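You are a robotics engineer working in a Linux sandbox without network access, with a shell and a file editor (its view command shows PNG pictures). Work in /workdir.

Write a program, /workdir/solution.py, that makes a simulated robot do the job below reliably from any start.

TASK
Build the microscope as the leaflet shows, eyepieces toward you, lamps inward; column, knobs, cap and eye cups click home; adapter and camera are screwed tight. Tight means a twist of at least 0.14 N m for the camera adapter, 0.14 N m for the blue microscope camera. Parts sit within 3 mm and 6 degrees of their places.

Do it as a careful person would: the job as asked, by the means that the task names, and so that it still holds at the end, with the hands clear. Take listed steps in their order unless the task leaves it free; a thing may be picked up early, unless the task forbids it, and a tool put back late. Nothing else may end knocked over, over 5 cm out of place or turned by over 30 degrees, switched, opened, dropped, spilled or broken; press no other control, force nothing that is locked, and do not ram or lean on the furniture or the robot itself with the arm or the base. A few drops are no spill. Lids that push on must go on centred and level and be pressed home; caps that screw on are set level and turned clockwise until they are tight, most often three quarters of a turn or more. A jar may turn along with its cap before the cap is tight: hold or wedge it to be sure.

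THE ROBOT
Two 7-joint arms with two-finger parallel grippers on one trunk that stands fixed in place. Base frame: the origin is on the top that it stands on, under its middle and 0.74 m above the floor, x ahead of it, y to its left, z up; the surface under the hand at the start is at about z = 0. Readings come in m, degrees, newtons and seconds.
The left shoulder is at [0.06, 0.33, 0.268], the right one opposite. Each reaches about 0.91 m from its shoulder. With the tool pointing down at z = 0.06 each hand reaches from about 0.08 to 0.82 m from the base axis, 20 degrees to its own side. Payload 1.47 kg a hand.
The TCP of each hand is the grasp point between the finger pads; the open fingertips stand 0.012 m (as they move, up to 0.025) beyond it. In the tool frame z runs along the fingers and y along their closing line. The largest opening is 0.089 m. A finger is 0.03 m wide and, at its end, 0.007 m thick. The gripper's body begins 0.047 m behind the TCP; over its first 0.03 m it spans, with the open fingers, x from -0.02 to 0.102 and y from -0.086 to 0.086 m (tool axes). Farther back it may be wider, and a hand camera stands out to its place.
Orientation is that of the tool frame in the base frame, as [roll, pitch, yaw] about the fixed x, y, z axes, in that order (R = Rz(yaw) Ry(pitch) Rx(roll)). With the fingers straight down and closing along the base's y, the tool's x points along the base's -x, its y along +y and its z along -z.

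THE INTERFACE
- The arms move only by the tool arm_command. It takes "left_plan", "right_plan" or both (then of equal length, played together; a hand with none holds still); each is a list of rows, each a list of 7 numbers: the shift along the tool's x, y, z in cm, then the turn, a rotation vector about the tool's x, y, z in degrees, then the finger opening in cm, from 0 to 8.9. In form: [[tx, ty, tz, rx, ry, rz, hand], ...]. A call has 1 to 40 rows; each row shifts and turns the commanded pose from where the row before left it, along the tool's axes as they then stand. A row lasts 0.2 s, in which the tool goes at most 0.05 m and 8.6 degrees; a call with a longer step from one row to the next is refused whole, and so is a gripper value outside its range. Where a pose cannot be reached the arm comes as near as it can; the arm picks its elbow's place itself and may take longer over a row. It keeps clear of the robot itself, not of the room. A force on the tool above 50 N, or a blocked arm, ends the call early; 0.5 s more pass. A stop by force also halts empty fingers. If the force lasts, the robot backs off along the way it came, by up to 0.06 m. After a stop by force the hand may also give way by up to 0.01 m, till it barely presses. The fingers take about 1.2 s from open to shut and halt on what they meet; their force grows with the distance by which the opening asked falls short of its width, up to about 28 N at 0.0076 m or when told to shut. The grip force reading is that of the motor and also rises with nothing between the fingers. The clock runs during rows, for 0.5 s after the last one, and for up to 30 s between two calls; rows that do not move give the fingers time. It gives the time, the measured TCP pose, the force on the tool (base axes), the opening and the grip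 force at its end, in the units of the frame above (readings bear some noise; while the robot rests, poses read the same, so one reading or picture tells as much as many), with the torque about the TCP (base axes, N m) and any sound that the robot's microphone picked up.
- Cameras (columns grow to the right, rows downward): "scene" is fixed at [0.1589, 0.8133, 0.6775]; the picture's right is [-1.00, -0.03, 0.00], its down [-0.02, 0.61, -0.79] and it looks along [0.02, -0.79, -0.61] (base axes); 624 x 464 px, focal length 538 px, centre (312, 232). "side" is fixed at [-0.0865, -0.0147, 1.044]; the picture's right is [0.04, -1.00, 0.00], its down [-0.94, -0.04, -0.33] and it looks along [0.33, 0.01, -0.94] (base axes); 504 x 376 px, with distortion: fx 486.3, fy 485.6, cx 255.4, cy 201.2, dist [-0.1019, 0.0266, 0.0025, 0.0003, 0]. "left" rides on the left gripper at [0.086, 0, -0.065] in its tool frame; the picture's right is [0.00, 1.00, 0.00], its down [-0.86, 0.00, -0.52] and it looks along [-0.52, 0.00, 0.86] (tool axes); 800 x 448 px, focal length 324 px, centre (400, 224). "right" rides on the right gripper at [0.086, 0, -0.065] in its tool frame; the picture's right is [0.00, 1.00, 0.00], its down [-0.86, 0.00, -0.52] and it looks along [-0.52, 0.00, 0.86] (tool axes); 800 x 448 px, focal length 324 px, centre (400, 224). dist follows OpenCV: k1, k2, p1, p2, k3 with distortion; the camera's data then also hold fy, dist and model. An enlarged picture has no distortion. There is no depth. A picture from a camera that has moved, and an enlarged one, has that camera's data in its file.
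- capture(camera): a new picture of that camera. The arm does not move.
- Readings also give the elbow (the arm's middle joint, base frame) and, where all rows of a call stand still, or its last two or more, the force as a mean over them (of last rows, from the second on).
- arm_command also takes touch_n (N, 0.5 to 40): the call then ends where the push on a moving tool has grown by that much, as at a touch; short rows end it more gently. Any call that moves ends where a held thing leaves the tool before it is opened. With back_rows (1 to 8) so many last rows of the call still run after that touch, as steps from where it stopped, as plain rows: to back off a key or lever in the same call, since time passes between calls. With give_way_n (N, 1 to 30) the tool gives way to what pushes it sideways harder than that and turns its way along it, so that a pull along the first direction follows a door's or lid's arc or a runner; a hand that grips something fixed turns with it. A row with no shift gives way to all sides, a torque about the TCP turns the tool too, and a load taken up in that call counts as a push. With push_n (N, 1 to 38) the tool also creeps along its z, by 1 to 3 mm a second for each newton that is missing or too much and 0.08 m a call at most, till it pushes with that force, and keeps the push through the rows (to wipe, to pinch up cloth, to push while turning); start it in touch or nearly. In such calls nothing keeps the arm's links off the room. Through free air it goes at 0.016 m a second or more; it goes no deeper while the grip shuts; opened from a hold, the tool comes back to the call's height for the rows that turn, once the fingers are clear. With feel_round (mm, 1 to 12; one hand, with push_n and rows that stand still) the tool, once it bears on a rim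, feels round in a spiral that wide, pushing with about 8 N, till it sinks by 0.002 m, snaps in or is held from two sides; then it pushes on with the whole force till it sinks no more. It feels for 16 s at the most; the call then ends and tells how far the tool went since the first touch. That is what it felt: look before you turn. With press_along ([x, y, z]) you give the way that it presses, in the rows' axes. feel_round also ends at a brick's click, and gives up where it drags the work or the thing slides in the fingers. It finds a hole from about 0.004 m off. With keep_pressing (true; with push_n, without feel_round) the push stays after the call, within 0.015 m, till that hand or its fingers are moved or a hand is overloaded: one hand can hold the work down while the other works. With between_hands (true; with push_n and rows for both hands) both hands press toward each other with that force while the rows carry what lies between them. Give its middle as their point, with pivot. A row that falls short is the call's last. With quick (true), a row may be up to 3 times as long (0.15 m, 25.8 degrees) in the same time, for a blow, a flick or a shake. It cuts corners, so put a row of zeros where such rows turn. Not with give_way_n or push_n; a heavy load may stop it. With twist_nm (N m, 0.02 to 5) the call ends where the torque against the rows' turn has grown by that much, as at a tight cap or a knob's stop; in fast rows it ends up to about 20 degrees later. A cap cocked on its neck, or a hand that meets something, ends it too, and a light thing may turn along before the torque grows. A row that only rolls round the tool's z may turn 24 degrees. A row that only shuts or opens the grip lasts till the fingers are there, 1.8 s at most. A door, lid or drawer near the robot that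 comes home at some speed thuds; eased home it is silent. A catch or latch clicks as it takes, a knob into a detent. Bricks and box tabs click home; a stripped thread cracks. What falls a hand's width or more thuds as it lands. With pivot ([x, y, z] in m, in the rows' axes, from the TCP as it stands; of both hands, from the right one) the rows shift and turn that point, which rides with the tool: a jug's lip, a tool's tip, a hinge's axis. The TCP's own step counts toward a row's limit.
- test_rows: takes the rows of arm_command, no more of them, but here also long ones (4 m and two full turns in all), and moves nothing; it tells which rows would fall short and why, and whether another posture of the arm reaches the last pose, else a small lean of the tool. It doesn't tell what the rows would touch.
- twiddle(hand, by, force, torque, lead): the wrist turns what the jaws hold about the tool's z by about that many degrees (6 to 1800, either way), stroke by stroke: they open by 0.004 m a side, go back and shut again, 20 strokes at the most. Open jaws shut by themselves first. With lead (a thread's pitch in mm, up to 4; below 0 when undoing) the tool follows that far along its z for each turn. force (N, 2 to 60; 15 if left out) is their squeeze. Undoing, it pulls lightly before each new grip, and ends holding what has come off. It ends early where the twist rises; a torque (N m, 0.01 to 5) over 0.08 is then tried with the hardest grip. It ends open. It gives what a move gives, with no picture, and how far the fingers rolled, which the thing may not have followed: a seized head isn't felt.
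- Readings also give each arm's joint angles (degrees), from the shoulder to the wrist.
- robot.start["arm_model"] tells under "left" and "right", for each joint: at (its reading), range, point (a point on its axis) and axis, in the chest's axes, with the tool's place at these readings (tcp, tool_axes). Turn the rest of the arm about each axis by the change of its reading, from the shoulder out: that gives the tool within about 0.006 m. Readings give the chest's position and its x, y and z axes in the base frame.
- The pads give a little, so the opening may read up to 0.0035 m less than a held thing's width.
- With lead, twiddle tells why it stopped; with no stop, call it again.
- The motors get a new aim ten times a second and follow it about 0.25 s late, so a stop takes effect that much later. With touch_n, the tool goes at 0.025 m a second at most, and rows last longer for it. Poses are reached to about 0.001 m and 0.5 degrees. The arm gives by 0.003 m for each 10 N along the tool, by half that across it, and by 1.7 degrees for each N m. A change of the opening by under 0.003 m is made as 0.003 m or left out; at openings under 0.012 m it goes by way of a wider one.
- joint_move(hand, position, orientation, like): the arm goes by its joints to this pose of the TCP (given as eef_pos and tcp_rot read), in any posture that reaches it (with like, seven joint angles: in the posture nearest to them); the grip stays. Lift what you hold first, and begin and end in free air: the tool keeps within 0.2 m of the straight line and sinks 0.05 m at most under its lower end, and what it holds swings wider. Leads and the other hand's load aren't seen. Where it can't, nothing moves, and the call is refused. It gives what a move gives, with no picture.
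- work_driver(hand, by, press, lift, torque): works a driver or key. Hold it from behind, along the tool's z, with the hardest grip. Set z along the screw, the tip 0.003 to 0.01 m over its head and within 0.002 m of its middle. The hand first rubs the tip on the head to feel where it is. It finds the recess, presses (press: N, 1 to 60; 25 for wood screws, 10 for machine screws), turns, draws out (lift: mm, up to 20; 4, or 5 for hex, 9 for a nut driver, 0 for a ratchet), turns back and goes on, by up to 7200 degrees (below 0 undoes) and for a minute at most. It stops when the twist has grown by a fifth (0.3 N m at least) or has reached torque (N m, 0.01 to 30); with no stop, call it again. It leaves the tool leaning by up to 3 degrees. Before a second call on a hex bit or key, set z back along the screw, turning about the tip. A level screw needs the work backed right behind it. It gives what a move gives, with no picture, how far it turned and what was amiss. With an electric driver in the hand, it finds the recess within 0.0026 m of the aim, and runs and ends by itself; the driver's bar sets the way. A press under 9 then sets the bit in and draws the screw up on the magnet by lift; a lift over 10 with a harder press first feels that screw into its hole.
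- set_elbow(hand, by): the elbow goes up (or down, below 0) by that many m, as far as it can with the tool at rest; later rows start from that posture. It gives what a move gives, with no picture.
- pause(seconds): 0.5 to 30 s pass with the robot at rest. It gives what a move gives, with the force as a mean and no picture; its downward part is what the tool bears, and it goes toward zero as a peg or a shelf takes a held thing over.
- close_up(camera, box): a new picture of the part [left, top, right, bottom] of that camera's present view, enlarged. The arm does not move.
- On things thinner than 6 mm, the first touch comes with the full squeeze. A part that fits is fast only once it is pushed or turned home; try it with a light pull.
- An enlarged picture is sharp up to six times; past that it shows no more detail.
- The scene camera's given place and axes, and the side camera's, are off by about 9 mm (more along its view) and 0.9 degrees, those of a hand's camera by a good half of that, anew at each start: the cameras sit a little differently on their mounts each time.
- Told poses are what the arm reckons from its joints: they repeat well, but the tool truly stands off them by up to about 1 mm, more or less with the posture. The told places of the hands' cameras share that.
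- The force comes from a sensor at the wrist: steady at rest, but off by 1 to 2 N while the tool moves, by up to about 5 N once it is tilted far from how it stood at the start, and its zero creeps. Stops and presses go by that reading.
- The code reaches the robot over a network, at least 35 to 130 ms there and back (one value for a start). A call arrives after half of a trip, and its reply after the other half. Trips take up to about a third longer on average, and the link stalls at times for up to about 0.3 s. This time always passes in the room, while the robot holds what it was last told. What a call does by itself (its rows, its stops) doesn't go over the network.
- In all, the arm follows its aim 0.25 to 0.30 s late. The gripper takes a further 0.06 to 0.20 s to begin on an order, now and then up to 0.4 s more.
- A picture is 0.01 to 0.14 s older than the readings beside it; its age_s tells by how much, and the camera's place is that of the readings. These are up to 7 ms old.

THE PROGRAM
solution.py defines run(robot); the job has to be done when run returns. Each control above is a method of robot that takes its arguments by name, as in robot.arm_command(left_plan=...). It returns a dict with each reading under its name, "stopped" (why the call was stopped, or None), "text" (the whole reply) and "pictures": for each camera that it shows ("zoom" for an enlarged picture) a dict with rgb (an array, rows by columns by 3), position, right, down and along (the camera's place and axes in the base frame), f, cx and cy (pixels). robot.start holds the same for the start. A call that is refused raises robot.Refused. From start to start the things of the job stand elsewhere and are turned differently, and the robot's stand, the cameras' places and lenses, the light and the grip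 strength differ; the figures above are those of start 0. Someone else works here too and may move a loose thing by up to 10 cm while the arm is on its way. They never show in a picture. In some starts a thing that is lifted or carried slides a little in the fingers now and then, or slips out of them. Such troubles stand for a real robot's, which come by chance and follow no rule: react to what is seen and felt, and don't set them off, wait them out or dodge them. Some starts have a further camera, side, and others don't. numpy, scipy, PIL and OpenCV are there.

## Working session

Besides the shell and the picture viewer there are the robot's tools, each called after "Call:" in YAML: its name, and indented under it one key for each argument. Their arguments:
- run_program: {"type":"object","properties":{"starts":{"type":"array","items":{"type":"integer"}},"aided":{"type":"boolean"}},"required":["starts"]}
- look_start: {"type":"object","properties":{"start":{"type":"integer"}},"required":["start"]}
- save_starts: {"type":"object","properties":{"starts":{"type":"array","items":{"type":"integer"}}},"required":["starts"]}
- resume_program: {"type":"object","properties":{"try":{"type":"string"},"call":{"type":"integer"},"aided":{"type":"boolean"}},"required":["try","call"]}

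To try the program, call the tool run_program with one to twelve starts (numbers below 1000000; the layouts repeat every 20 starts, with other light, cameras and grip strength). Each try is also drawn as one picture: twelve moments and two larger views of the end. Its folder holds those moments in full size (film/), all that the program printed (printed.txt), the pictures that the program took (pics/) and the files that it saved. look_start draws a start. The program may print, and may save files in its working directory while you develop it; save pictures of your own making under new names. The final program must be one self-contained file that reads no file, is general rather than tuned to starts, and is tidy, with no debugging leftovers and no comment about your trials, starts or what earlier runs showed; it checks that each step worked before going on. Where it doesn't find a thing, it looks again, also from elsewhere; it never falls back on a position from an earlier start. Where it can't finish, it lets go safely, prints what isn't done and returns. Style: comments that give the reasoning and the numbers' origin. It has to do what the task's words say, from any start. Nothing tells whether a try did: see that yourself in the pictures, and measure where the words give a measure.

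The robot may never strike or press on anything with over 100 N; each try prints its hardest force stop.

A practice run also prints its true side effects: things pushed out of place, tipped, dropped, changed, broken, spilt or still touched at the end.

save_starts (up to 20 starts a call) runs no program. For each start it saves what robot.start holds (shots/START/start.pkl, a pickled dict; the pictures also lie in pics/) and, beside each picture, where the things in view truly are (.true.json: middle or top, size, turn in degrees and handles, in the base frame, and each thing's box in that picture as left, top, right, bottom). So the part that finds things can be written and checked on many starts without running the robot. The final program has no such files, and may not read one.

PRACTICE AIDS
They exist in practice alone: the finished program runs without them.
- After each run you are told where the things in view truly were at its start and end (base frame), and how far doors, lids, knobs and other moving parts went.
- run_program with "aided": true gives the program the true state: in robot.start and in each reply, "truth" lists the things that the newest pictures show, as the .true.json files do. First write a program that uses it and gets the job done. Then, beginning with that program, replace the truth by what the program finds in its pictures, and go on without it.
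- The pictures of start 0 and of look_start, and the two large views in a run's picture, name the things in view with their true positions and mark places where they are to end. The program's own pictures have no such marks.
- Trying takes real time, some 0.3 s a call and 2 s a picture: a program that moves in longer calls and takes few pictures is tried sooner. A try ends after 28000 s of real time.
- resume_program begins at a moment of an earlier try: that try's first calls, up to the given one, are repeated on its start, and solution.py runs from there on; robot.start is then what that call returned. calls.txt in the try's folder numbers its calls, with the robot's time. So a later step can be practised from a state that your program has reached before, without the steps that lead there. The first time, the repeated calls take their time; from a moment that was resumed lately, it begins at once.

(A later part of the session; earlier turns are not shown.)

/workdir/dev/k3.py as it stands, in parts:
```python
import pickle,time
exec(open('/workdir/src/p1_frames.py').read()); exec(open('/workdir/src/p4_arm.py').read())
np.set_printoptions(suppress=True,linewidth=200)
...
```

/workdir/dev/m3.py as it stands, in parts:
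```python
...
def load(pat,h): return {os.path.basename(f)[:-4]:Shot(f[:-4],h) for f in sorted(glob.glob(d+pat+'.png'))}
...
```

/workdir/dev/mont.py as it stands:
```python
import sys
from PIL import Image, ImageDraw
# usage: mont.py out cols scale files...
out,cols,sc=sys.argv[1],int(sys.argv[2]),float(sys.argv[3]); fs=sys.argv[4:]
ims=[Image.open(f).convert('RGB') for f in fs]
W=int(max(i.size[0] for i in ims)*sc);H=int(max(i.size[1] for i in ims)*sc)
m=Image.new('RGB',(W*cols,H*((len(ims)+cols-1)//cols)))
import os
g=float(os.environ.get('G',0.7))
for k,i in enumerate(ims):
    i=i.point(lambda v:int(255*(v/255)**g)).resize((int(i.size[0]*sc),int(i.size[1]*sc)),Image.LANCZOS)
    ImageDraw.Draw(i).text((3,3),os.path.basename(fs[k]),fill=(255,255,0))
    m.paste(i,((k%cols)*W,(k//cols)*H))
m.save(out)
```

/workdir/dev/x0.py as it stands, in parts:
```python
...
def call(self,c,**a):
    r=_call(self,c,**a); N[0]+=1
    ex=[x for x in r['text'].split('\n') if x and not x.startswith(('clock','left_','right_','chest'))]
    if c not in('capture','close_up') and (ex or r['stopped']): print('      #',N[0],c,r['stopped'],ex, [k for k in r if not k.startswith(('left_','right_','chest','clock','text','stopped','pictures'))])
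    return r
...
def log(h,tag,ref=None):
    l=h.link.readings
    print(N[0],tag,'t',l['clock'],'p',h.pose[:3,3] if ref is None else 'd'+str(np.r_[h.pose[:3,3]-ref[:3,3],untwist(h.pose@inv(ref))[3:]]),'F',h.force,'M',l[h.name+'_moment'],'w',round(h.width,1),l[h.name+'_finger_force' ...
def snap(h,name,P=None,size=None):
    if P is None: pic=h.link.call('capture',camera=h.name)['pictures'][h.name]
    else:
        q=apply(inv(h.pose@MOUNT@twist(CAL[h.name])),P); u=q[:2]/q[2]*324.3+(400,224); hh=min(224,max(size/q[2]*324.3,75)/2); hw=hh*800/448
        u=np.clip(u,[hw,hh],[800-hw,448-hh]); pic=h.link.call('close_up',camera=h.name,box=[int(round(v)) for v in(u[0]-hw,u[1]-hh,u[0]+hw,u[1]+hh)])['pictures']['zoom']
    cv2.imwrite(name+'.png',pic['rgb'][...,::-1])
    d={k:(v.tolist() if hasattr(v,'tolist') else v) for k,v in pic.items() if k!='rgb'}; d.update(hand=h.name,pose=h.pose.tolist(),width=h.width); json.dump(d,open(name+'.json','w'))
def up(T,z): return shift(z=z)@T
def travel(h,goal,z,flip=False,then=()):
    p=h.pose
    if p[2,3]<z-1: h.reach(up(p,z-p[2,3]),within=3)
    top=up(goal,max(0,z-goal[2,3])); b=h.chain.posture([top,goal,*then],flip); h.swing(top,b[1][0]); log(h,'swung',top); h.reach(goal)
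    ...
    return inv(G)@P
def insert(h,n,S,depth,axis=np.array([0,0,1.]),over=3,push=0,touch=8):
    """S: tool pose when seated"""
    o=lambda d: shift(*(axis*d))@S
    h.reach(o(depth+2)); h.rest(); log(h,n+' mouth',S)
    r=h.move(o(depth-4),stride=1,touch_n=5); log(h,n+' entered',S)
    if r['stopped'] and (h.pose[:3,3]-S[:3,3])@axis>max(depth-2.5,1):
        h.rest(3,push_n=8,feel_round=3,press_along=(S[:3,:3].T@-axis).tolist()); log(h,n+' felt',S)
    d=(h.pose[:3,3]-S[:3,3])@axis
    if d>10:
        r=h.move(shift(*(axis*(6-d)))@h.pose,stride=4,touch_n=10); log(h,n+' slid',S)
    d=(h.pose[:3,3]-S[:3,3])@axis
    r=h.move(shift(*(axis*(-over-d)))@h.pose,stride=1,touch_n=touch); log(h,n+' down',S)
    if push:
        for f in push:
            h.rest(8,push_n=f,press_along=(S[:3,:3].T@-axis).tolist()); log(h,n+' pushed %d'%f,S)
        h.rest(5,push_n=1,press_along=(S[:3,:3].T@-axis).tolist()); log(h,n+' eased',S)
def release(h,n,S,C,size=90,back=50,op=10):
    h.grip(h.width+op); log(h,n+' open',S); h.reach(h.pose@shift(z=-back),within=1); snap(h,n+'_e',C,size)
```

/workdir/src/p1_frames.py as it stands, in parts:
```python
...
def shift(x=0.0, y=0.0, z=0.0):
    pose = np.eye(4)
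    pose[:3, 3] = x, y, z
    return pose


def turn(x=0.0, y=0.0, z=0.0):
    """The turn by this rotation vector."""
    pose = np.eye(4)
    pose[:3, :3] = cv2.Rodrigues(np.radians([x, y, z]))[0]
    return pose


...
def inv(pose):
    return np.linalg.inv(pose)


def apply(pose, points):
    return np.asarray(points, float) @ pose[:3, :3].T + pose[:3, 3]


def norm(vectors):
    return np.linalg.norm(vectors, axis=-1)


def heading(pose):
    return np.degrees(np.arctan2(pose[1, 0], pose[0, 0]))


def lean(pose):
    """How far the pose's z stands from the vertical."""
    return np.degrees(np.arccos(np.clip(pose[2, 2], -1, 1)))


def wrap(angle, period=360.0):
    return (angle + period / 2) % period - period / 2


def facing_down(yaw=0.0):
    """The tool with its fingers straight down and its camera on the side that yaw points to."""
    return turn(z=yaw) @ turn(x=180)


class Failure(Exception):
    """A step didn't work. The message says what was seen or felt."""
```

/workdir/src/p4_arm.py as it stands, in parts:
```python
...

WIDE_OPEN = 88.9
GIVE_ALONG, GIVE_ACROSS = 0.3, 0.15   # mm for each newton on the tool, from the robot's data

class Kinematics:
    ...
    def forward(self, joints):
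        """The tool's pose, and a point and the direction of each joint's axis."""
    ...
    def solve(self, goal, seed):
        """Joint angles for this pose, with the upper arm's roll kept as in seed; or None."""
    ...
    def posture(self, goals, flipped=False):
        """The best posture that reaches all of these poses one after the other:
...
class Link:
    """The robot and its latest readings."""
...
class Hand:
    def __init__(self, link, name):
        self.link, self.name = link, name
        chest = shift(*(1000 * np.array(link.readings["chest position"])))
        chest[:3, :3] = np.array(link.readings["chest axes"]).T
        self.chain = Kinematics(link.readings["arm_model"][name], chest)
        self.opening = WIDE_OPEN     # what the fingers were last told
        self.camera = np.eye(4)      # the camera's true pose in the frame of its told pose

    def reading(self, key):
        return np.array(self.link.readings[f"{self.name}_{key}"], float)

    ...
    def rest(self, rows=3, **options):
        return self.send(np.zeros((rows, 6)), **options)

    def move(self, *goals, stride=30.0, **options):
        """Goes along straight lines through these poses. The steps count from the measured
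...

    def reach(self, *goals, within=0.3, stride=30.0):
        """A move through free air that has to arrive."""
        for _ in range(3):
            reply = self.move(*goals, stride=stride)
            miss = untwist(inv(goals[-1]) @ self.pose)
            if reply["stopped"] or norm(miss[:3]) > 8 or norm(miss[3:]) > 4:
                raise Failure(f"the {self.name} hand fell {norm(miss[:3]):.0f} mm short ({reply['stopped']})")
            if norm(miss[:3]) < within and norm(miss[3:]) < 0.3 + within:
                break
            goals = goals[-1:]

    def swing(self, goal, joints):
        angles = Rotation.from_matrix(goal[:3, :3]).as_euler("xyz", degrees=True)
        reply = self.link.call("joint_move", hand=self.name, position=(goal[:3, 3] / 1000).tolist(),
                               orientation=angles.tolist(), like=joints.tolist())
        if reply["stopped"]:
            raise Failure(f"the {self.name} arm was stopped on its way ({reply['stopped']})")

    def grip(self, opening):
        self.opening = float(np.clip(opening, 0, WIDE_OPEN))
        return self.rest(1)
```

```bash
cd /workdir; cat runs/007_start0/printed.txt | grep -v "allow a turn" | cut -c1-220 | head -30; cat runs/007_start0/calls.txt
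```

```text
[ 0.   -0.34  0.38  0.03 -0.1  -0.08]
bias [ 0.1 -0.   0.5]
3 swung t 5.5 p d[-0.2  0.   0.3 -0.1 -0.2 -0.1] F [0.4 0.  0. ] M [0.01, 0.07, 0.01] w 88.9 0.0 q [  89.  -33.  -39.  128.  159.  -80. -122.]
8 swung t 12.2 p d[-0.2 -0.2  0.1  0.1 -0.1 -0.1] F [ 0.3 -0.3  0.2] M [0.05, 0.06, -0.01] w 72.1 0.0 q [  85.  -38.  -40.  161.  151.  -54. -110.]
18 plate at t 24.6 p d[-0.1  -0.1   0.21  0.   -0.3   0.4 ] F [-0.1  0.1  0. ] M [-0.02, -0.01, 0.01] w 72.1 0.0 q [  98.  -15.  -60.  166.  148.  -25. -110.]
20 plate shut t 26.8 p d[ 0.   -0.1   0.31  0.   -0.3   0.4 ] F [-0.1  0.2  0.3] M [-0.03, 0.0, 0.0] w 57.0 27.1 q [  98.  -15.  -60.  166.  148.  -25. -111.]
21 plate shut t 28.1 p d[ 0.   -0.1   0.31  0.   -0.3   0.4 ] F [-0.1  0.   0.2] M [-0.01, 0.0, 0.01] w 57.0 27.2 q [  98.  -15.  -60.  166.  148.  -25. -111.]
22 plate lifted t 29.9 p d[ 0.2   0.1   0.01 -0.1   0.2   0.  ] F [-0.1  0.1 -0.4] M [-0.02, -0.02, 0.01] w 57.0 27.0 q [  93.  -22.  -54.  166.  146.  -32. -110.]
Traceback (most recent call last):
  File "solution.py", line 308, in run
    job('plate',shift(199,269,4),0,5,58,20,M,4,130,True)
    ~~~^^^^^^^^^^^^^^^^^^^^^^^^^^^^^^^^^^^^^^^^^^^^^^^^^
  File "solution.py", line 305, in job
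    travel(h,up(S,depth+25),z,flip,[S]); snap(h,n+'_c'); snap(h,n+'_d',C+(0,0,18),size+30)
    ~~~~~~^^^^^^^^^^^^^^^^^^^^^^^^^^^^^
  File "solution.py", line 270, in travel
    top=up(goal,max(0,z-goal[2,3])); b=h.chain.posture([top,goal,*then],flip); h.swing(top,b[1][0]); log(h,'swung',top); h.reach(goal)
                                                                               ~~~~~~~^^^^^^^^^^^^^
  File "solution.py", line 234, in swing
    reply = self.link.call("joint_move", hand=self.name, position=(goal[:3, 3] / 1000).tolist(),
  File "solution.py", line 251, in call
    r=_call(self,c,**a); N[0]+=1
  File "solution.py", line 166, in call
    raise Failure(f"{control} was refused: {refusal}") from None
<run_path>.Failure: joint_move was refused: it found no way there; nothing moved
1 0.1 s capture
2 1.4 s arm_command
3 5.5 s joint_move
4 7.0 s arm_command
5 8.2 s arm_command
6 9.5 s arm_command
7 10.8 s arm_command
8 12.2 s joint_move
9 13.6 s arm_command
10 14.9 s arm_command
11 16.1 s arm_command
12 16.2 s close_up
13 17.7 s arm_command
14 19.0 s arm_command
15 20.2 s arm_command
16 22.1 s arm_command
17 23.4 s arm_command
18 24.6 s arm_command
19 24.7 s close_up
20 26.8 s arm_command
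21 28.1 s arm_command
22 29.9 s arm_command
23 31.6 s arm_command
```

```bash
cd /workdir; G=0.6 python3 dev/mont.py pics/a.png 2 1 runs/007_start0/plate_a.png runs/007_start0/plate_b.png
```

```text
(no output)
```

View /workdir/pics/a.png

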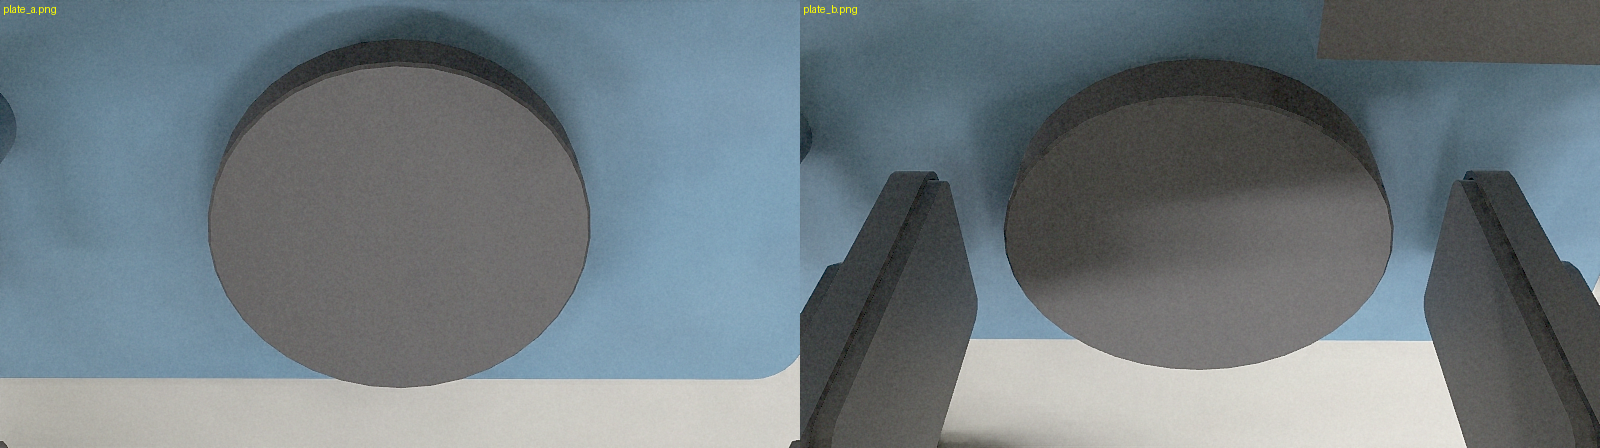

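```bash
cd /workdir; G=0.6 python3 dev/mont.py pics/a.png 2 1 runs/005_start0/v04.png runs/005_start0/v05.png runs/005_start0/v07.png runs/005_start0/v08.png runs/005_start0/v06_0.png runs/005_start0/v05_1.png
```

```text
(no output)
```

View /workdir/pics/a.png

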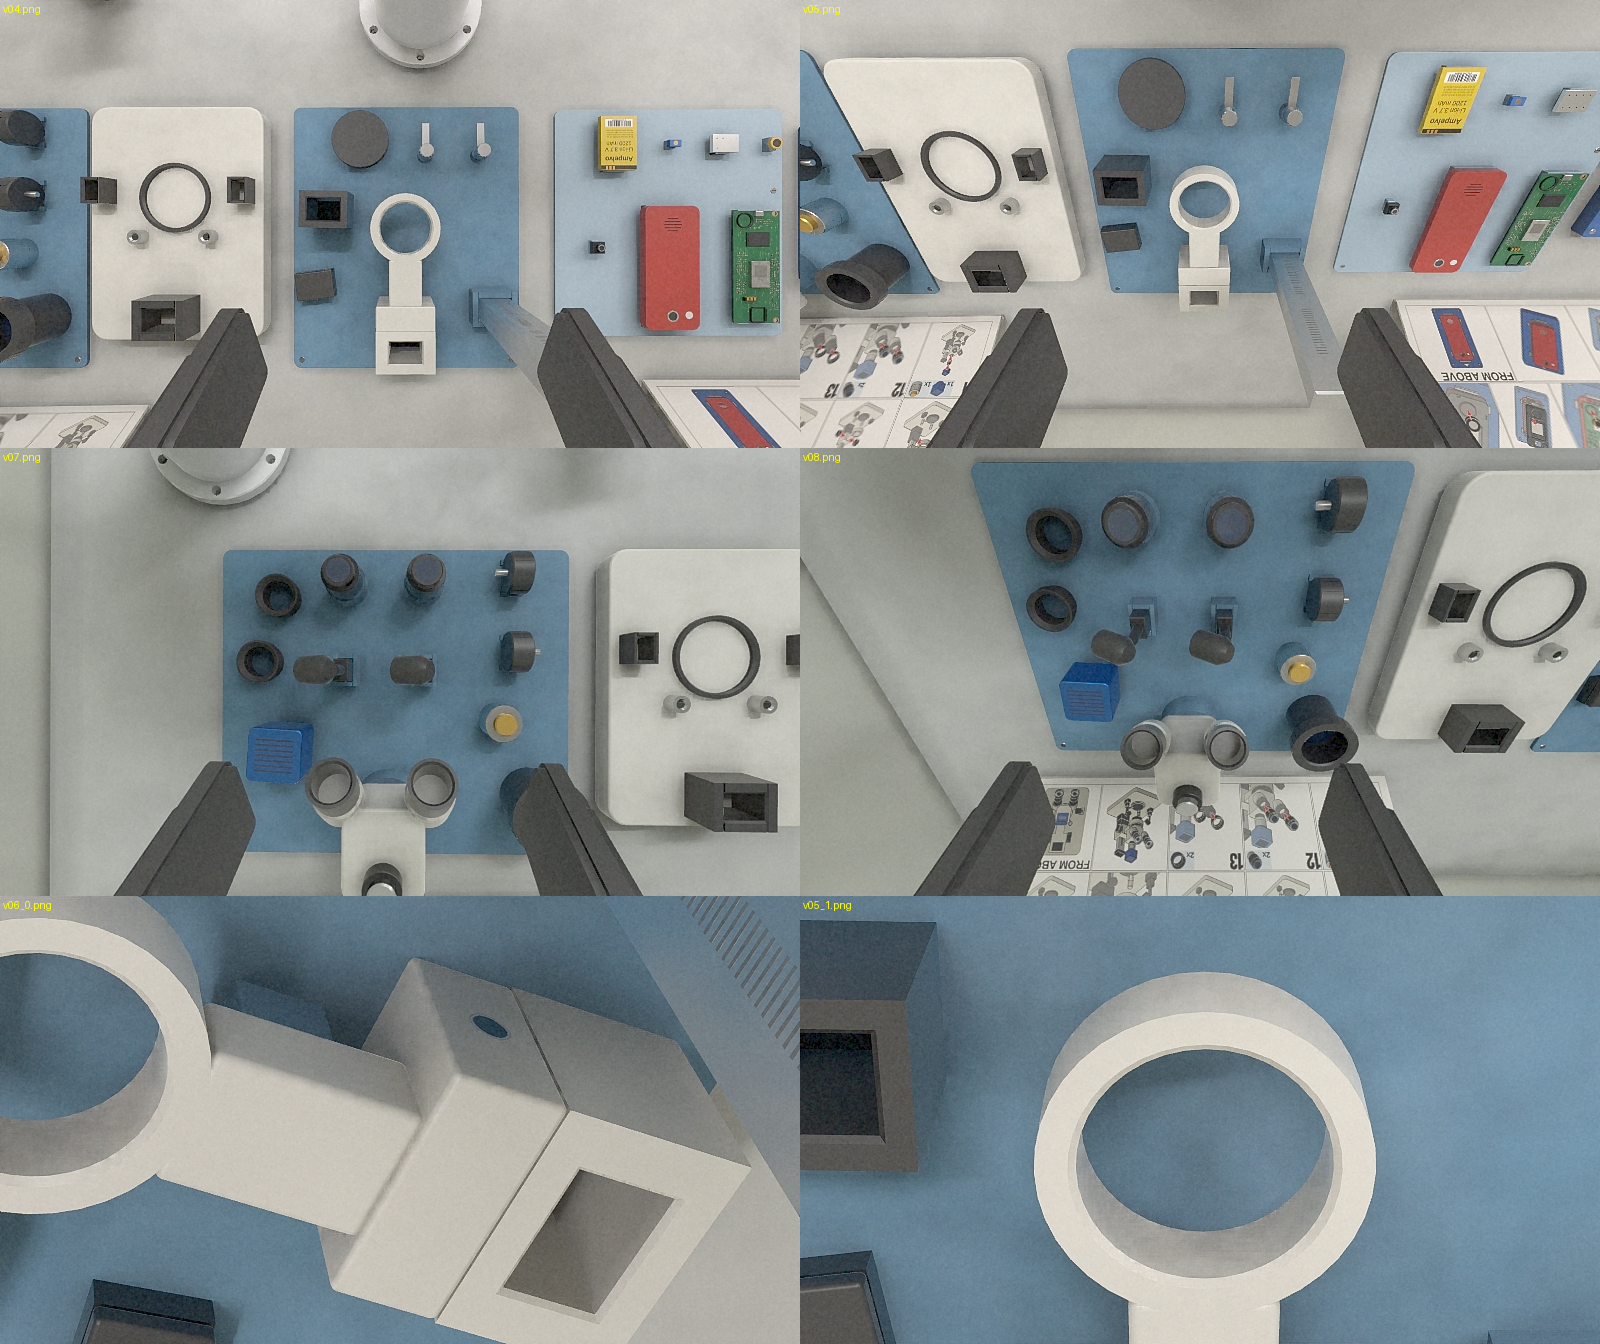

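```bash
cd /workdir; cat > src/p2_shapes.py <<'E'

# ----------------------------------------------------------------------------------------
# Shapes. One description of each thing serves to find it in pictures, to tell what it
# hides, and to keep the hand clear of it.
# ----------------------------------------------------------------------------------------

DARK, PALE, BLUE, GOLD, SHINY = range(5)   # a shiny thing has no colour of its own


def line(start, end, spacing):
    """Points along a line, short of its corners, each with the line's direction."""
    start, way = np.array(start, float), np.subtract(end, start)
    count = int(norm(way) / spacing) + 2
    share = 0.06 + 0.88 * (np.arange(count) + 0.5) / count
    return np.hstack([start + share[:, None] * way, np.tile(way / norm(way), (count, 1))])


def circle(radius, z, spacing):
    angle = np.linspace(0, 2 * np.pi, int(2 * np.pi * radius / spacing) + 6, endpoint=False)
    cos, sin, zero = np.cos(angle), np.sin(angle), np.zeros(len(angle))
    return np.c_[radius * cos, radius * sin, zero + z, -sin, cos, zero]


class Shape:
    """A piece of a thing, placed at `at` in the thing's frame. Without a tone it's only an
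    obstacle; with `edges` off it has edges too round or too buried to measure by."""
    solid = True

    def __init__(self, tone=None, at=np.eye(4), edges=True):
        self.tone, self.at, self.back = tone, at, inv(at)
        self.edges = edges and tone is not None


class Box(Shape):
    def __init__(self, x, y, z, *tone, **options):
        """Each size is (from, to), or one number for a width about zero."""
        super().__init__(*tone, **options)
        self.low, self.high = np.array([(-s / 2, s / 2) if np.isscalar(s) else s for s in (x, y, z)], float).T

    def outline(self, eye, spacing):
        lines = []
        for axis in range(3):
            for sides in ((0, 0, 0), (0, 0, 1), (0, 1, 0), (0, 1, 1)):
                start = np.where(np.roll(sides, axis), self.high, self.low)
                end = np.where(np.arange(3) == axis, self.high, start)
                lines.append(line(start, end, spacing))
        return np.vstack(lines)

    def skin(self, spacing):
        ticks = [np.linspace(a, b, int((b - a) / spacing) + 2) for a, b in zip(self.low, self.high)]
        grid = np.stack(np.meshgrid(*ticks), -1).reshape(-1, 3)
        return grid[((grid == self.low) | (grid == self.high)).any(1)]

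    def crosses(self, eye, rays, inset):
        rays = np.where(np.abs(rays) < 1e-9, 1e-9, rays)
        a, b = (self.low + inset - eye) / rays, (self.high - inset - eye) / rays
        enter, leave = np.minimum(a, b).max(1), np.maximum(a, b).min(1)
        return (enter < leave) & (enter < 1) & (leave > 0)

    def distance(self, points):
        beyond = np.maximum(self.low - points, points - self.high)
        return norm(np.maximum(beyond, 0)) + np.minimum(beyond.max(1), 0)


class Round(Shape):
    def __init__(self, radius, z, *tone, **options):
        """A cylinder about z, or a cone where radius is a pair."""
        super().__init__(*tone, **options)
        self.radii, self.z = np.broadcast_to(np.array(radius, float), 2), np.array(z, float)

    def radius(self, z):
        return self.radii[0] + (self.radii[1] - self.radii[0]) * (z - self.z[0]) / (self.z[1] - self.z[0])

    def outline(self, eye, spacing):
        lines = [circle(r, z, spacing) for r, z in zip(self.radii, self.z)]
        graze = self.radius(eye[2]) / max(norm(eye[:2]), 1e-9)
        if abs(graze) < 1:   # the two lines along which the view grazes the wall
            for angle in np.arctan2(eye[1], eye[0]) + np.array([1, -1]) * np.arccos(graze):
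                ends = np.c_[self.radii * np.cos(angle), self.radii * np.sin(angle), self.z]
                lines.append(line(*ends, spacing))
        return np.vstack(lines)

    def skin(self, spacing):
        rings = [(self.radius(z), z) for z in np.linspace(*self.z, int(np.ptp(self.z) / spacing) + 2)]
        rings += [(r, z) for edge, z in zip(self.radii, self.z) for r in np.arange(spacing / 2, edge, spacing)]
        return np.vstack([circle(r, z, spacing)[:, :3] for r, z in rings])

    def crosses(self, eye, rays, inset):
        rays = np.where(np.abs(rays) < 1e-9, 1e-9, rays)
        a, b = (self.z[0] + inset - eye[2]) / rays[:, 2], (self.z[1] - inset - eye[2]) / rays[:, 2]
        enter, leave = np.clip(np.minimum(a, b), 0, 1), np.clip(np.maximum(a, b), 0, 1)
        nearest = np.clip(-(rays[:, :2] @ eye[:2]) / (rays[:, :2] ** 2).sum(1), enter, leave)
        points = eye + np.stack([enter, nearest, leave])[..., None] * rays
        return (enter < leave) & (norm(points[..., :2]) < self.radius(points[..., 2]) - inset).any(0)

    def distance(self, points):
        z = points[:, 2]
        beyond = np.c_[norm(points[:, :2]) - self.radius(np.clip(z, *self.z)),
                       np.maximum(self.z[0] - z, z - self.z[1])]
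        return norm(np.maximum(beyond, 0)) + np.minimum(beyond.max(1), 0)


class Rim(Shape):
    """An edge on a face, such as a hole's mouth: round (a radius) or square (two widths)."""
    solid = False

    def __init__(self, size, z, at=np.eye(4)):
        super().__init__(SHINY, at)
        self.size, self.z = size, z

    def outline(self, eye, spacing):
        if np.isscalar(self.size):
            return circle(self.size, self.z, spacing)
        corners = np.c_[np.array([(1, 1), (-1, 1), (-1, -1), (1, -1)]) * self.size / 2, np.full(4, self.z)]
        return np.vstack([line(corners[i - 1], corners[i], spacing) for i in range(4)])


class Stroke(Shape):
    """A single straight edge."""
    solid = False

    def __init__(self, start, end):
        super().__init__(SHINY)
        self.ends = start, end

    def outline(self, eye, spacing):
        return line(*self.ends, spacing)


class Model:
    """Shapes that belong together. All points are given in the model's own frame."""

    def __init__(self, *shapes):
        self.shapes = shapes
        self.solids = [shape for shape in shapes if shape.solid]
        if self.solids:
            skin = self.skin(8)
            self.middle = (skin.min(0) + skin.max(0)) / 2
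            self.radius = norm(skin - self.middle).max()

    def skin(self, spacing):
        return np.vstack([apply(shape.at, shape.skin(spacing)) for shape in self.solids])

    def hides(self, eye, points, inset=0.25):
        """Which points it hides. The inset keeps its own edges in view; below zero it widens."""
        hidden = np.zeros(len(points), bool)
        for shape in self.solids:
            hidden |= shape.crosses(apply(shape.back, eye), (points - eye) @ shape.at[:3, :3], inset)
        return hidden

    def outline(self, eye, spacing):
        """The edges seen from eye: points, and their directions."""
        points, ways = [], []
        for shape in self.shapes:
            if shape.edges:
                edge = shape.outline(apply(shape.back, eye), spacing)
                points.append(apply(shape.at, edge[:, :3]))
                ways.append(edge[:, 3:] @ shape.at[:3, :3].T)
        points, ways = np.vstack(points), np.vstack(ways)
        seen = ~self.hides(eye, points)
        return points[seen], ways[seen]

    def distance(self, points):
        return np.min([shape.distance(apply(shape.back, points)) for shape in self.solids], axis=0)


def clearance(points, bodies):
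    """The least distance from these points to any of these (model, pose) pairs, up to 20 mm."""
    least = 20.0
    for model, pose in bodies:
        local = apply(inv(pose), points)
        near = local[norm(local - model.middle) < model.radius + least]
        if len(near):
            least = min(least, model.distance(near).min())
    return least


# ----------------------------------------------------------------------------------------
# The gripper, in the tool frame. Sizes are from the robot's data and from close-ups.
# ----------------------------------------------------------------------------------------

WIDE_OPEN = 88.9
PAD = 15.5   # half a finger's width


def fingertip(opening):
    """How far the tips stand beyond the TCP. Each finger swings on a link 55 mm long, which
    stands 35.5 mm outward and 42 mm forward when the hand is wide open."""
    return 10.4 + np.sqrt(55 ** 2 - (35.465 - (WIDE_OPEN - opening) / 2) ** 2) - 42.04


def fingers(opening):
    tip, pad = fingertip(opening), opening / 2
    return Model(*[Box(2 * PAD, (pad, pad + thick), (tip - back, tip - front), at=turn(z=side))
                   for side in (0, 180) for thick, front, back in ((7, 0, 17), (14, 17, 50))])


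def palm(opening):
    """All of the hand that lies behind its fingers."""
    return Model(Box(36, opening + 82, (-95, fingertip(opening) - 50)),   # the fingers' links
                 Box(76, 110, (-200, -77)), Box((-65, -38), 50, (-160, -120)),
                 Box((66, 104), 44, (-95, -52)), Box((38, 80), 16, (-130, -80)))   # camera and its rod

E
cat > src/p3_kit.py <<'E'

# ----------------------------------------------------------------------------------------
# The kit. Sizes were measured from close-ups; how the parts go together is the leaflet's.
# A part's frame has its origin under its axis, z up and x as the built microscope's,
# whose x runs from the stage to the column.
# ----------------------------------------------------------------------------------------

TRAY = 4.0   # the trays' thickness


class Kind:
    def __init__(self, name, shapes, width=0, tips=0, pad_x=0, grips=(0,), repeat=360, leans=(0,),
                 stand=0.0, holder=(), sunk=0, way=(0, 0, 1)):
        self.name = name
        self.model = Model(*shapes)
        self.width, self.tips, self.pad_x = width, tips, pad_x   # where the fingers take it
        self.grips, self.leans = grips, leans   # the tool's yaws and leans that suit it
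        self.repeat = repeat                    # it is the same again after this turn; 0 if round
        self.stand = stand                      # its origin's height over the tray
        self.on_tray = Model(*shapes, *holder)
        self.holder = Model(*holder) if holder else None
        self.sunk = sunk                        # how deep it stands in its holder
        self.way = np.array(way, float)         # the way out of its seat

    def turns(self):
        return range(0, 360, self.repeat or 30)

    def grasps(self):
        """Tool poses in the part's frame, each with its lean. A leaning finger is raised till
        its lower corner is where its tip would be."""
        for yaw in self.grips:
            for tilt in self.leans:
                tips = self.tips + PAD * abs(np.sin(np.radians(tilt)))
                yield (shift(self.pad_x, 0, tips) @ facing_down(yaw) @ turn(y=tilt)
                       @ shift(z=-fingertip(self.width))), abs(tilt)


ANY_WAY = range(0, 360, 30)
LEANS = (0, 10, -10, 18, -18)

BASE = Kind("base", [
    Box((-90, 140), 170, (-24, 0), PALE, edges=False),
    Round(34, (0, 4), edges=False), Rim(34, 4), Rim(34, 0), Rim(29.3, 0), Rim(29.3, 2.8),
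    Box(36.6, 46.6, (0, 26), DARK, at=shift(113)),
    *[Box(24.5, 18.5, (0, 18), DARK, at=shift(-6, y)) for y in (68, -68)],
    *[Round(7, (0, 10), SHINY, at=shift(38, y)) for y in (34, -34)]])

PLATE = Kind("stage plate", [Round(29, (0, 10), DARK)], width=58, tips=5, grips=ANY_WAY, repeat=0)

CLIP = Kind("stage clip", [
    Round(3, (0, 8), SHINY), Round(6.5, (8, 25), SHINY), Box((-30, -5), 7, (9.3, 10.3), SHINY)],
    width=13, tips=12, grips=ANY_WAY, leans=LEANS, stand=2, holder=[Round(7, (-2, 8))], sunk=8)

COLUMN = Kind("column", [Box(20, 30, (0, 178), SHINY)], width=30, tips=148, grips=(0, 180),
              holder=[Box(30, 40, (0, 24))], sunk=26)

SPACER = Kind("height spacer", [Box(34, 44, (0, 42), DARK), Rim((23, 33), 42)],
              width=44, tips=32, grips=(0, 180), repeat=180)

ARM = Kind("focus arm", [
    Box(40, 54, (0, 44), PALE), Rim((22.6, 32.6), 44), Box((-42, -20), 54, (0, 44), PALE),
    Box((-83, -42), 30, (19, 38), PALE), Round(32, (19, 38), PALE, at=shift(-113)), Rim(25.2, 38, shift(-113))],
    width=54, tips=18, pad_x=-6, grips=(0, 180))

CAP = Kind("column cap", [Box(28, 38, (0, 14), DARK)], width=38, tips=2.5, grips=(0, 180), repeat=180)

# A knob's origin is the middle of its inner face, and its pin points along -x.
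KNOB = Kind("focus knob", [Round(17, (0, 17.5), DARK, at=turn(y=90)), Round(2.5, (-10.5, 0), SHINY, at=turn(y=90))],
            width=34, tips=-6, pad_x=PAD + 1.5, stand=17, holder=[Box((0, 17), 30, (-17, -9))], sunk=10, way=(1, 0, 0))

# A lamp shines along -x.
LAMP_HEAD = shift(1.5, 0, 77.2) @ turn(y=53)
LAMP = Kind("spot lamp", [
    Box(12, 18, (0, 36), DARK), Round(3.8, (36, 68), DARK),
    Round(10, (-26, -6), DARK, at=LAMP_HEAD), Round((10, 5.9), (-6, 0), DARK, at=LAMP_HEAD)],
    width=20, tips=52, pad_x=-6, holder=[Box(18.6, 26.8, (0, 19.6))], sunk=20)

OBJECTIVE = Kind("objective lens", [Round(24, (0, 42), DARK), Round(29, (42, 52), DARK), Rim(21, 52)],
                 width=58, tips=43.5, grips=ANY_WAY, repeat=0)

TUBES = [shift(-50.4, y, 91.3) @ turn(y=-35) for y in (30, -30)]   # their mouths
PORT = shift(21, 0, 84)
HEAD = Kind("microscope head", [
    Round(20, (0, 21), DARK), Box((-26.2, 38.4), 55.4, (23.3, 73.5), PALE),
    Round(12.5, (-10.5, 0), DARK, at=PORT), Round(8.8, (0, 5.7), SHINY, at=PORT),
    *[shape for at in TUBES for shape in (Round(15.2, (-23, 0), DARK, at=at), Rim(13, 0, at),
                                          Round(16.7, (-48.6, -23), PALE, at=at))]],
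    width=55.4, tips=40, pad_x=17, stand=2, holder=[Round(29.7, (-2, 20.6))], sunk=22)

ADAPTER = Kind("camera adapter", [Round(15, (0, 26), SHINY), Round(9, (26, 32), GOLD)],
               width=30, tips=6, grips=ANY_WAY, repeat=0)

CAMERA = Kind("microscope camera", [Round(15, (0, 8), SHINY), Box(41, 41, (8, 42), BLUE)],
              width=41, tips=16, grips=(0, 90, 180, 270), repeat=90)

EYEPIECE = Kind("eyepiece", [Round(11.6, (0, 21), SHINY), Round(15, (21, 42), DARK), Round(12, (42, 49), DARK)],
                width=30, tips=24, grips=ANY_WAY, repeat=0, stand=1, holder=[Round(17, (-1, 21))], sunk=22)

CUP = Kind("eye cup", [Round(16, (0, 6), DARK), Round(18, (6, 18), DARK), Rim(15, 18)],
           width=36, tips=3, grips=ANY_WAY, repeat=0)

E
python3 - <<'E'
s=open('/workdir/src/p4_arm.py').read()
s=s.replace("WIDE_OPEN = 88.9\n","")
s=s.replace("""            if norm(miss[:3]) < within and norm(miss[3:]) < 0.3 + within:""","""            if norm(miss[:3]) < within and norm(miss[3:]) < 0.5 + within:""")
s=s.replace("def reach(self, *goals, within=0.3,","def reach(self, *goals, within=0.4,")
s=s.replace("        for _ in range(3):\n            reply = self.move(*goals, stride=stride)","        for _ in range(2):\n            reply = self.move(*goals, stride=stride)")
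open('/workdir/src/p4_arm.py','w').write(s)
E
cat > dev/x2.py <<'E'
class Thing:
    def __init__(s,kind,pose): s.kind,s.pose,s.placed=kind,pose,False; s.home=pose
def bodies(things,but=None):
    o=[(t.kind.model,t.pose) for t in things if t is not but]+[(t.kind.holder,t.home) for t in things if t.kind.holder]
    return o+FIXED
FIXED=[(Model(Box((0,100),1400,(0,300),at=turn(y=30))),shift(460))]+[(Model(Round(75,(0,330))),shift(60,y)) for y in(330,-330)]+[(Model(Round(60,(0,700))),shift(-10))]
def plan(hands,things,thing,seat,depth,pre=14,verbose=True):
    k=thing.kind; B=bodies(things,thing)
    fo=np.vstack([fingers(k.width+pre).skin(5),fingers(k.width).skin(5)]); po=palm(k.width+pre).skin(10); pts=np.vstack([fo,po])
    def room(T,own):
        return min(min(clearance(apply(shift(z=z)@T,pts),B) for z in(0,40)),clearance(apply(T,po),[(k.model,own)]),apply(T,po)[:,2].min()-TRAY)
    def cost(c): return max(0,(10-c)/3)**2+(50 if c<0 else 0)
    opts=[]; cache={}
    def key(T): return tuple(np.round(T[:3].ravel(),1)+0.0)
    def rc(T,own):
        kk=key(T)
        if kk not in cache: cache[kk]=room(T,own)
        return cache[kk]
    for g,tilt in k.grasps():
        G=thing.pose@g
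        for a in k.turns():
            Q=seat@turn(z=a); S=Q@g; c1,c2=rc(G,thing.pose),rc(S,Q)
            opts.append((cost(c1)+cost(c2)+(tilt/10)**2+(wrap(heading(G)-heading(S))/180)**2*.3,g,G,Q,S,c1,c2,tilt))
    opts.sort(key=lambda o:o[0]); best=None; ik={}
    def pst(h,T,d):
        kk=(h.name,key(T))
        if kk not in ik: ik[kk]=h.chain.posture([shift(*d)@T,T])
        return ik[kk]
    for c,g,G,Q,S,c1,c2,tilt in opts:
        if best and c>=best[0]: break
        for h in hands:
            a=pst(h,G,(0,0,100)); b=a and pst(h,S,Q[:3,:3]@k.way*(depth+30))
            if b:
                tot=c+a[0]+b[0]+(0.3 if h.chain.side*G[1,3]<0 else 0)
                if not best or tot<best[0]: best=(tot,h,g,Q,c1,c2,tilt,a,b,G,S)
    if verbose: print(k.name,'->',best[1].name,'cost %.2f clear %.1f %.1f lean %d yaw %.0f %.0f'%(best[0],best[4],best[5],best[6],heading(best[9]),heading(best[10])),best[7][1][1].round(0),best[8][1][1].round(0))
    return best[1],best[2],best[3]
def start0():
    T=lambda k,x,y,yaw=0: Thing(k,shift(x,y,4+k.stand)@turn(z=yaw))
    base=Thing(BASE,shift(260,90,24)); M=base.pose
    A=M@shift(113,0,68); Hd=A@shift(-113,0,38+10-21)
    E=[Hd@t@shift(z=-21) for t in TUBES]
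    steps=[('plate',T(PLATE,199,269),M,4,0),('clip1',T(CLIP,215,335),M@shift(38,-34,2)@turn(z=-35),8,0),('clip2',T(CLIP,215,390),M@shift(38,34,2)@turn(z=35),8,0),
     ('column',T(COLUMN,370,402),M@shift(113,0,-18),44,1),('spacer',T(SPACER,272,239,-1),M@shift(113,0,26),134,0),('arm',T(ARM,403.7,314),A,92,0),('cap',T(CAP,348,223,7),M@shift(113,0,152),8,1),
     ('knobA',T(KNOB,190,-78,90),A@shift(-29.6,27,21)@turn(z=90),10.5,1),('knobB',T(KNOB,256,-61.5,-90),A@shift(-29.6,-27,21)@turn(z=-90),10.5,1),
     ('lamp1',T(LAMP,272,-148,90),M@shift(-6,68,0)@turn(z=90),18,0),('lamp2',T(LAMP,272,-214,90),M@shift(-6,-68,0)@turn(z=-90),18,0),
     ('obj',T(OBJECTIVE,381,-56),A@shift(-113,0,38-42),42,0),('head',T(HEAD,391,-178),Hd,21,0),
     ('adapter',T(ADAPTER,315,-82),Hd@PORT,6,0),('camera',T(CAMERA,338,-263),Hd@PORT@shift(z=26),6,0),
     ('eye1',T(EYEPIECE,198,-148),E[0],21,0),('eye2',T(EYEPIECE,198,-214),E[1],21,0),('cup1',T(CUP,209,-272.5),E[0]@shift(z=42),7,1),('cup2',T(CUP,265.5,-287.3),E[1]@shift(z=42),7,1)]
    return base,steps
E
cat > dev/k5.py <<'E'
import pickle,time
for f in('src/p1_frames','src/p2_shapes','src/p3_kit','src/p4_arm','dev/x2'): exec(open(f'/workdir/{f}.py').read())
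np.set_printoptions(suppress=True,linewidth=200)
class R: start=pickle.load(open('/workdir/shots/0/start.pkl','rb'))
L=Link(R); H=[Hand(L,h) for h in('left','right')]
base,steps=start0(); things=[base]+[s[1] for s in steps]
for n,t,Q,d,c in steps:
    t0=time.time(); h,g,Q=plan(H,things,t,Q,d); t.pose=Q; print('   ',round(time.time()-t0,1))
E
python3 dev/k5.py
```

```text
stage plate -> right cost 9.46 clear 10.0 1.0 lean 0 yaw 30 -0 [ 61.  44.  20.  90. -18.  49.  58.] [ 65.  16.   0. 129.  -0.  34.  65.]
    0.6
stage clip -> right cost 5.07 clear 6.0 6.0 lean 10 yaw -60 -95 [ 61.  50.  20.  78. -11.  46. 140.] [ 57.   9.   0. 141.  12.  23. 142.]
    2.3
stage clip -> right cost 5.93 clear 7.0 7.0 lean 18 yaw -60 -25 [ 51.  64.  40.  65. -29.  48. 145.] [ 56.  24.   0. 115.  25.  47.  63.]
    4.4
column -> left cost 0.00 clear 20.0 20.0 lean 0 yaw 0 0 [-13. -26.   0. 151.   0.  55. -13.] [ 37. -11.   0. 137.   0.  53.  37.]
    0.2
height spacer -> right cost 95.63 clear 7.4 -10.0 lean 0 yaw -1 0 [ 53.  40.  20.  92. -16.  51.  80.] [ 53.  19.   0. 114.  -0.  47.  53.]
    0.2
focus arm -> left cost 82.11 clear 11.0 -7.0 lean 0 yaw 0 0 [  3.  -2.   0. 156.  -0.  26.   3.] [ 38.  -7.   0. 142.   0.  45.  38.]
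    0.2
column cap -> left cost 5.58 clear 6.5 4.0 lean 0 yaw 7 0 [ 20.  -4.   0. 162.  -0.  22.  27.] [ 37. -13.   0. 135.   0.  58.  37.]
    0.2
focus knob -> left cost 13.73 clear 3.6 1.5 lean 0 yaw 90 90 [ 72.  10.   0. 141.   0.  29. 162.] [ 35. -16.   0. 151.   0.  45. 125.]
    0.1
focus knob -> left cost 12.87 clear 3.6 1.5 lean 0 yaw -90 -90 [ 64.  16.   0. 132.   0.  32. -26.] [ 45.  -5.   0. 140.   0.  45. -45.]
    0.1
spot lamp -> right cost 1.03 clear 13.7 12.2 lean 0 yaw 90 90 [  5. -27.  40. 166.  28.  40. -70.] [ 68.  19.   0. 115.  -0.  46. -22.]
    0.1
spot lamp -> left cost 1.19 clear 13.7 12.2 lean 0 yaw 90 -90 [ 69.  32.   0.  98.   0.  50. 159.] [ 57.  -8.   0. 150.   0.  39. -33.]
    0.1
objective lens -> right cost 8.03 clear 10.1 1.5 lean 0 yaw 0 0 [ 40.   7.   0. 138.  -0.  34.  40.] [ 65.   5.   0. 125.  -0.  50.  65.]
    0.4
microscope head -> right cost 9.74 clear 3.4 3.4 lean 0 yaw 0 0 [ 24.   0.   0. 147.  -0.  32.  24.] [ 63.   4.   0. 121.  -0.  55.  63.]
    0.1
camera adapter -> right cost 1.58 clear 20.0 6.4 lean 0 yaw 0 0 [ 24.   3.  20. 153.  -2.  25.  46.] [ 62.   1.   0. 115.  -0.  64.  62.]
    1.3
microscope camera -> left cost 0.35 clear 20.0 15.3 lean 0 yaw 0 0 [65. 48.  0. 77.  0. 55. 65.] [ 47. -30.   0. 138.   0.  72.  47.]
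    0.5
eyepiece -> left cost 11.54 clear 3.0 3.0 lean 0 yaw 180 180 [  74.   21.    0.  122.    0.   37. -106.] [116. -60. -20. 162. -50.  90. -66.]
    1.7
eyepiece -> left cost 11.30 clear 3.0 3.0 lean 0 yaw 30 35 [ 58.  32.  20. 106. -15.  45. 116.] [ 88. -39.   0. 156. -38.  67. 134.]
    0.9
eye cup -> left cost 4.40 clear 8.5 4.3 lean 0 yaw -60 -65 [ 60.  45.  20.  89. -18.  50.  27.] [123. -60. -20. 159. -49.  96.  57.]
    0.9
eye cup -> left cost 7.85 clear 20.0 1.8 lean 0 yaw -150 -145 [ 58.  51.  20.  78. -19.  55. -68.] [ 91. -40.   0. 153. -37.  72. -45.]
    0.9
```

```bash
cd /workdir; python3 - <<'E'
s=open('/workdir/src/p2_shapes.py').read()
s=s.replace('''def clearance(points, bodies):
    """The least distance from these points to any of these (model, pose) pairs, up to 20 mm."""
    least = 20.0
''','''def clearance(points, bodies, least=20.0):
    """The least distance from these points to any of these (model, pose) pairs, up to `least`."""
''')
s=s.replace('''    return Model(Box(36, opening + 82, (-95, fingertip(opening) - 50)),   # the fingers' links
''','''    links = [Box(36, (max(opening / 2 - 5, 0), opening / 2 + 41), (-95, fingertip(opening) - 50), at=turn(z=side))
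             for side in (0, 180)]
    return Model(*links,
''')
open('/workdir/src/p2_shapes.py','w').write(s)
E
cat > dev/x3.py <<'E'
PARK={'left':shift(420,430,380)@facing_down(0),'right':shift(430,-360,400)@facing_down(0)}
TABLE=(Model(Box(1400,2000,(-50,0))),np.eye(4))
def travel(h,B,goal,joints,load=None):
    body=np.vstack([fingers(h.opening).skin(12),palm(h.opening).skin(20)]+([apply(load[1],load[0].skin(10))] if load else []))
    start,now=h.pose,h.reading('joint angles'); B=B+[TABLE]
    L=range(0,360,40); qa={a:h.chain.solve(up(start,a),now) for a in L}; qb={b:h.chain.solve(up(goal,b),joints) for b in L}
    for a,b in sorted([(a,b) for a in L for b in L],key=lambda ab:ab[0]+ab[1]+30*(ab[0]>0)+30*(ab[1]>0)):
        if qa[a] is None or qb[b] is None: continue
        n=int(np.abs(qb[b]-qa[a]).max()/3)+2
        if all(clearance(apply(h.chain.forward(qa[a]+t*(qb[b]-qa[a]))[0],body),B,25)>=25 for t in sorted(np.linspace(0,1,n),key=lambda t:-abs(t-.5))):
            if a: h.reach(up(start,a),within=5)
            h.swing(up(goal,b),qb[b]); log(h,'swung %d %d'%(a,b),up(goal,b))
            if b: h.reach(goal,within=1.5)
            return
    raise Failure('no way')
class Dev:
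    def __init__(s,robot,done=0):
        if 'arm_model' not in robot.start: robot.start['arm_model']=AM
        s.L=Link(robot); s.H=[Hand(s.L,h) for h in('left','right')]; s.base,s.steps=start0(); s.things=[s.base]+[x[1] for x in s.steps]; s.parked=set()
        for x in s.steps[:done]: x[1].pose=x[2]
        for h in s.H: h.opening=min(WIDE_OPEN,round(h.width))
    def off(s,h): return shift(*{'left':(.2,-.5,.9),'right':(1,-.2,1)}[h.name])
    def use(s,h):
        s.parked.discard(h.name)
        for o in s.H:
            if o is not h and o.name not in s.parked:
                P=PARK[o.name]; s.parked.add(o.name)
                if norm(o.pose[:3,3]-P[:3,3])>10: travel(o,bodies(s.things),P,o.chain.posture([P])[1][0])
    def fetch(s,i,hands=None):
        n,t,Q,depth,click=s.steps[i]; k=t.kind; print('=====',n,'after call',N[0])
        h,g,Q=plan(hands or s.H,s.things,t,Q,depth); s.use(h); O=s.off(h); G=O@t.pose@g; C=apply(O@t.pose,k.model.middle); size=min(2*k.model.radius+10,110)
        if k is COLUMN: C=apply(O@t.pose,(0,0,160)); size=70
        if k is ARM: C=apply(O@t.pose,(-20,0,30)); size=90
        h.opening=min(k.width+14,WIDE_OPEN); h.rest(1)
        hov=up(G,70); travel(h,bodies(s.things),hov,h.chain.posture([hov,G])[1][0]); h.rest(1)
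        snap(h,n+'_a',C,size); h.move(up(G,20)); h.move(G,stride=4,touch_n=6); h.reach(G); log(h,n+' at',G); snap(h,n+'_b',C,size)
        h.grip(0); log(h,n+' shut',G)
        h.move(up(G,k.sunk+6),stride=5,touch_n=25); log(h,n+' lifted',up(G,k.sunk+6))
        S=O@Q@g; way=Q[:3,:3]@k.way; hov=shift(*(way*(depth+26)))@S
        travel(h,bodies(s.things,t),hov,h.chain.posture([hov,S])[1][0],(k.model,inv(g))); h.rest(1)
        snap(h,n+'_c'); C=apply(O@Q,k.way*(depth+18)) if k is not KNOB else apply(O@Q,k.way*15); snap(h,n+'_d',C,min(size+30,110))
        return h,n,t,Q,S,way,depth
    def leave(s,h,n,t,Q,S,way):
        k=t.kind; h.grip(h.width+10); log(h,n+' open',S); h.reach(shift(*((way if k is not KNOB else np.array([0,0,1]))*(60 if k is not SPACER else 120)))@h.pose,within=3)
        C=apply(s.off(h)@Q,k.model.middle if k is not COLUMN else (0,0,160)); snap(h,n+'_e',C,min(2*k.model.radius+30,110)); t.pose=Q
    def step(s,i,hands=None,**kw):
        h,n,t,Q,S,way,depth=s.fetch(i,hands); insert(h,n,S,depth,way,**kw); s.leave(h,n,t,Q,S,way); return h
E
python3 - <<'E'
import re
s=open('/workdir/dev/x0.py').read()
s=s.replace("if x and not x.startswith(('clock','left_','right_','chest'))]","if x and not x.startswith(('clock','left_','right_','chest','left joints allow','right joints allow'))]").replace("if not k.startswith(('left_','right_',","if not k.startswith(('left joints','right joints','left_','right_',")
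s=s[:s.index('def travel')]+s[s.index('def insert'):s.index('def release')]
import pickle
s+='AM='+repr(pickle.load(open('/workdir/shots/0/start.pkl','rb'))['arm_model'])+'\n'
open('/workdir/dev/x0.py','w').write(s)
E
cat > dev/x1.py <<'E'
def run(robot):
    D=Dev(robot); l,r=D.H
    D.step(0); D.step(1); D.step(2)
    D.step(3,push=(15,25,35),over=10)
    for yaw,w in((0,46),(90,36)):
        T=shift(373.2,89.5,230)@facing_down(yaw); l.grip(w); l.reach(T); l.reach(up(T,-85)); l.move(up(T,-140),stride=1.5,touch_n=3); log(l,'palm'); l.move(T)
    T=shift(373.2,89.5,230)@facing_down(0); l.grip(0); l.reach(T); l.move(up(T,-40),stride=1.5,touch_n=3); log(l,'coltop'); l.move(T)
E
cat > dev/b.sh <<'E'
cd /workdir; cat src/p1_frames.py src/p2_shapes.py src/p3_kit.py src/p4_arm.py dev/x0.py dev/x2.py dev/x3.py dev/x1.py > solution.py; python3 -m py_compile solution.py; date
E
sh dev/b.sh
```

```text
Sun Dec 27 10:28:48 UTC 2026
```

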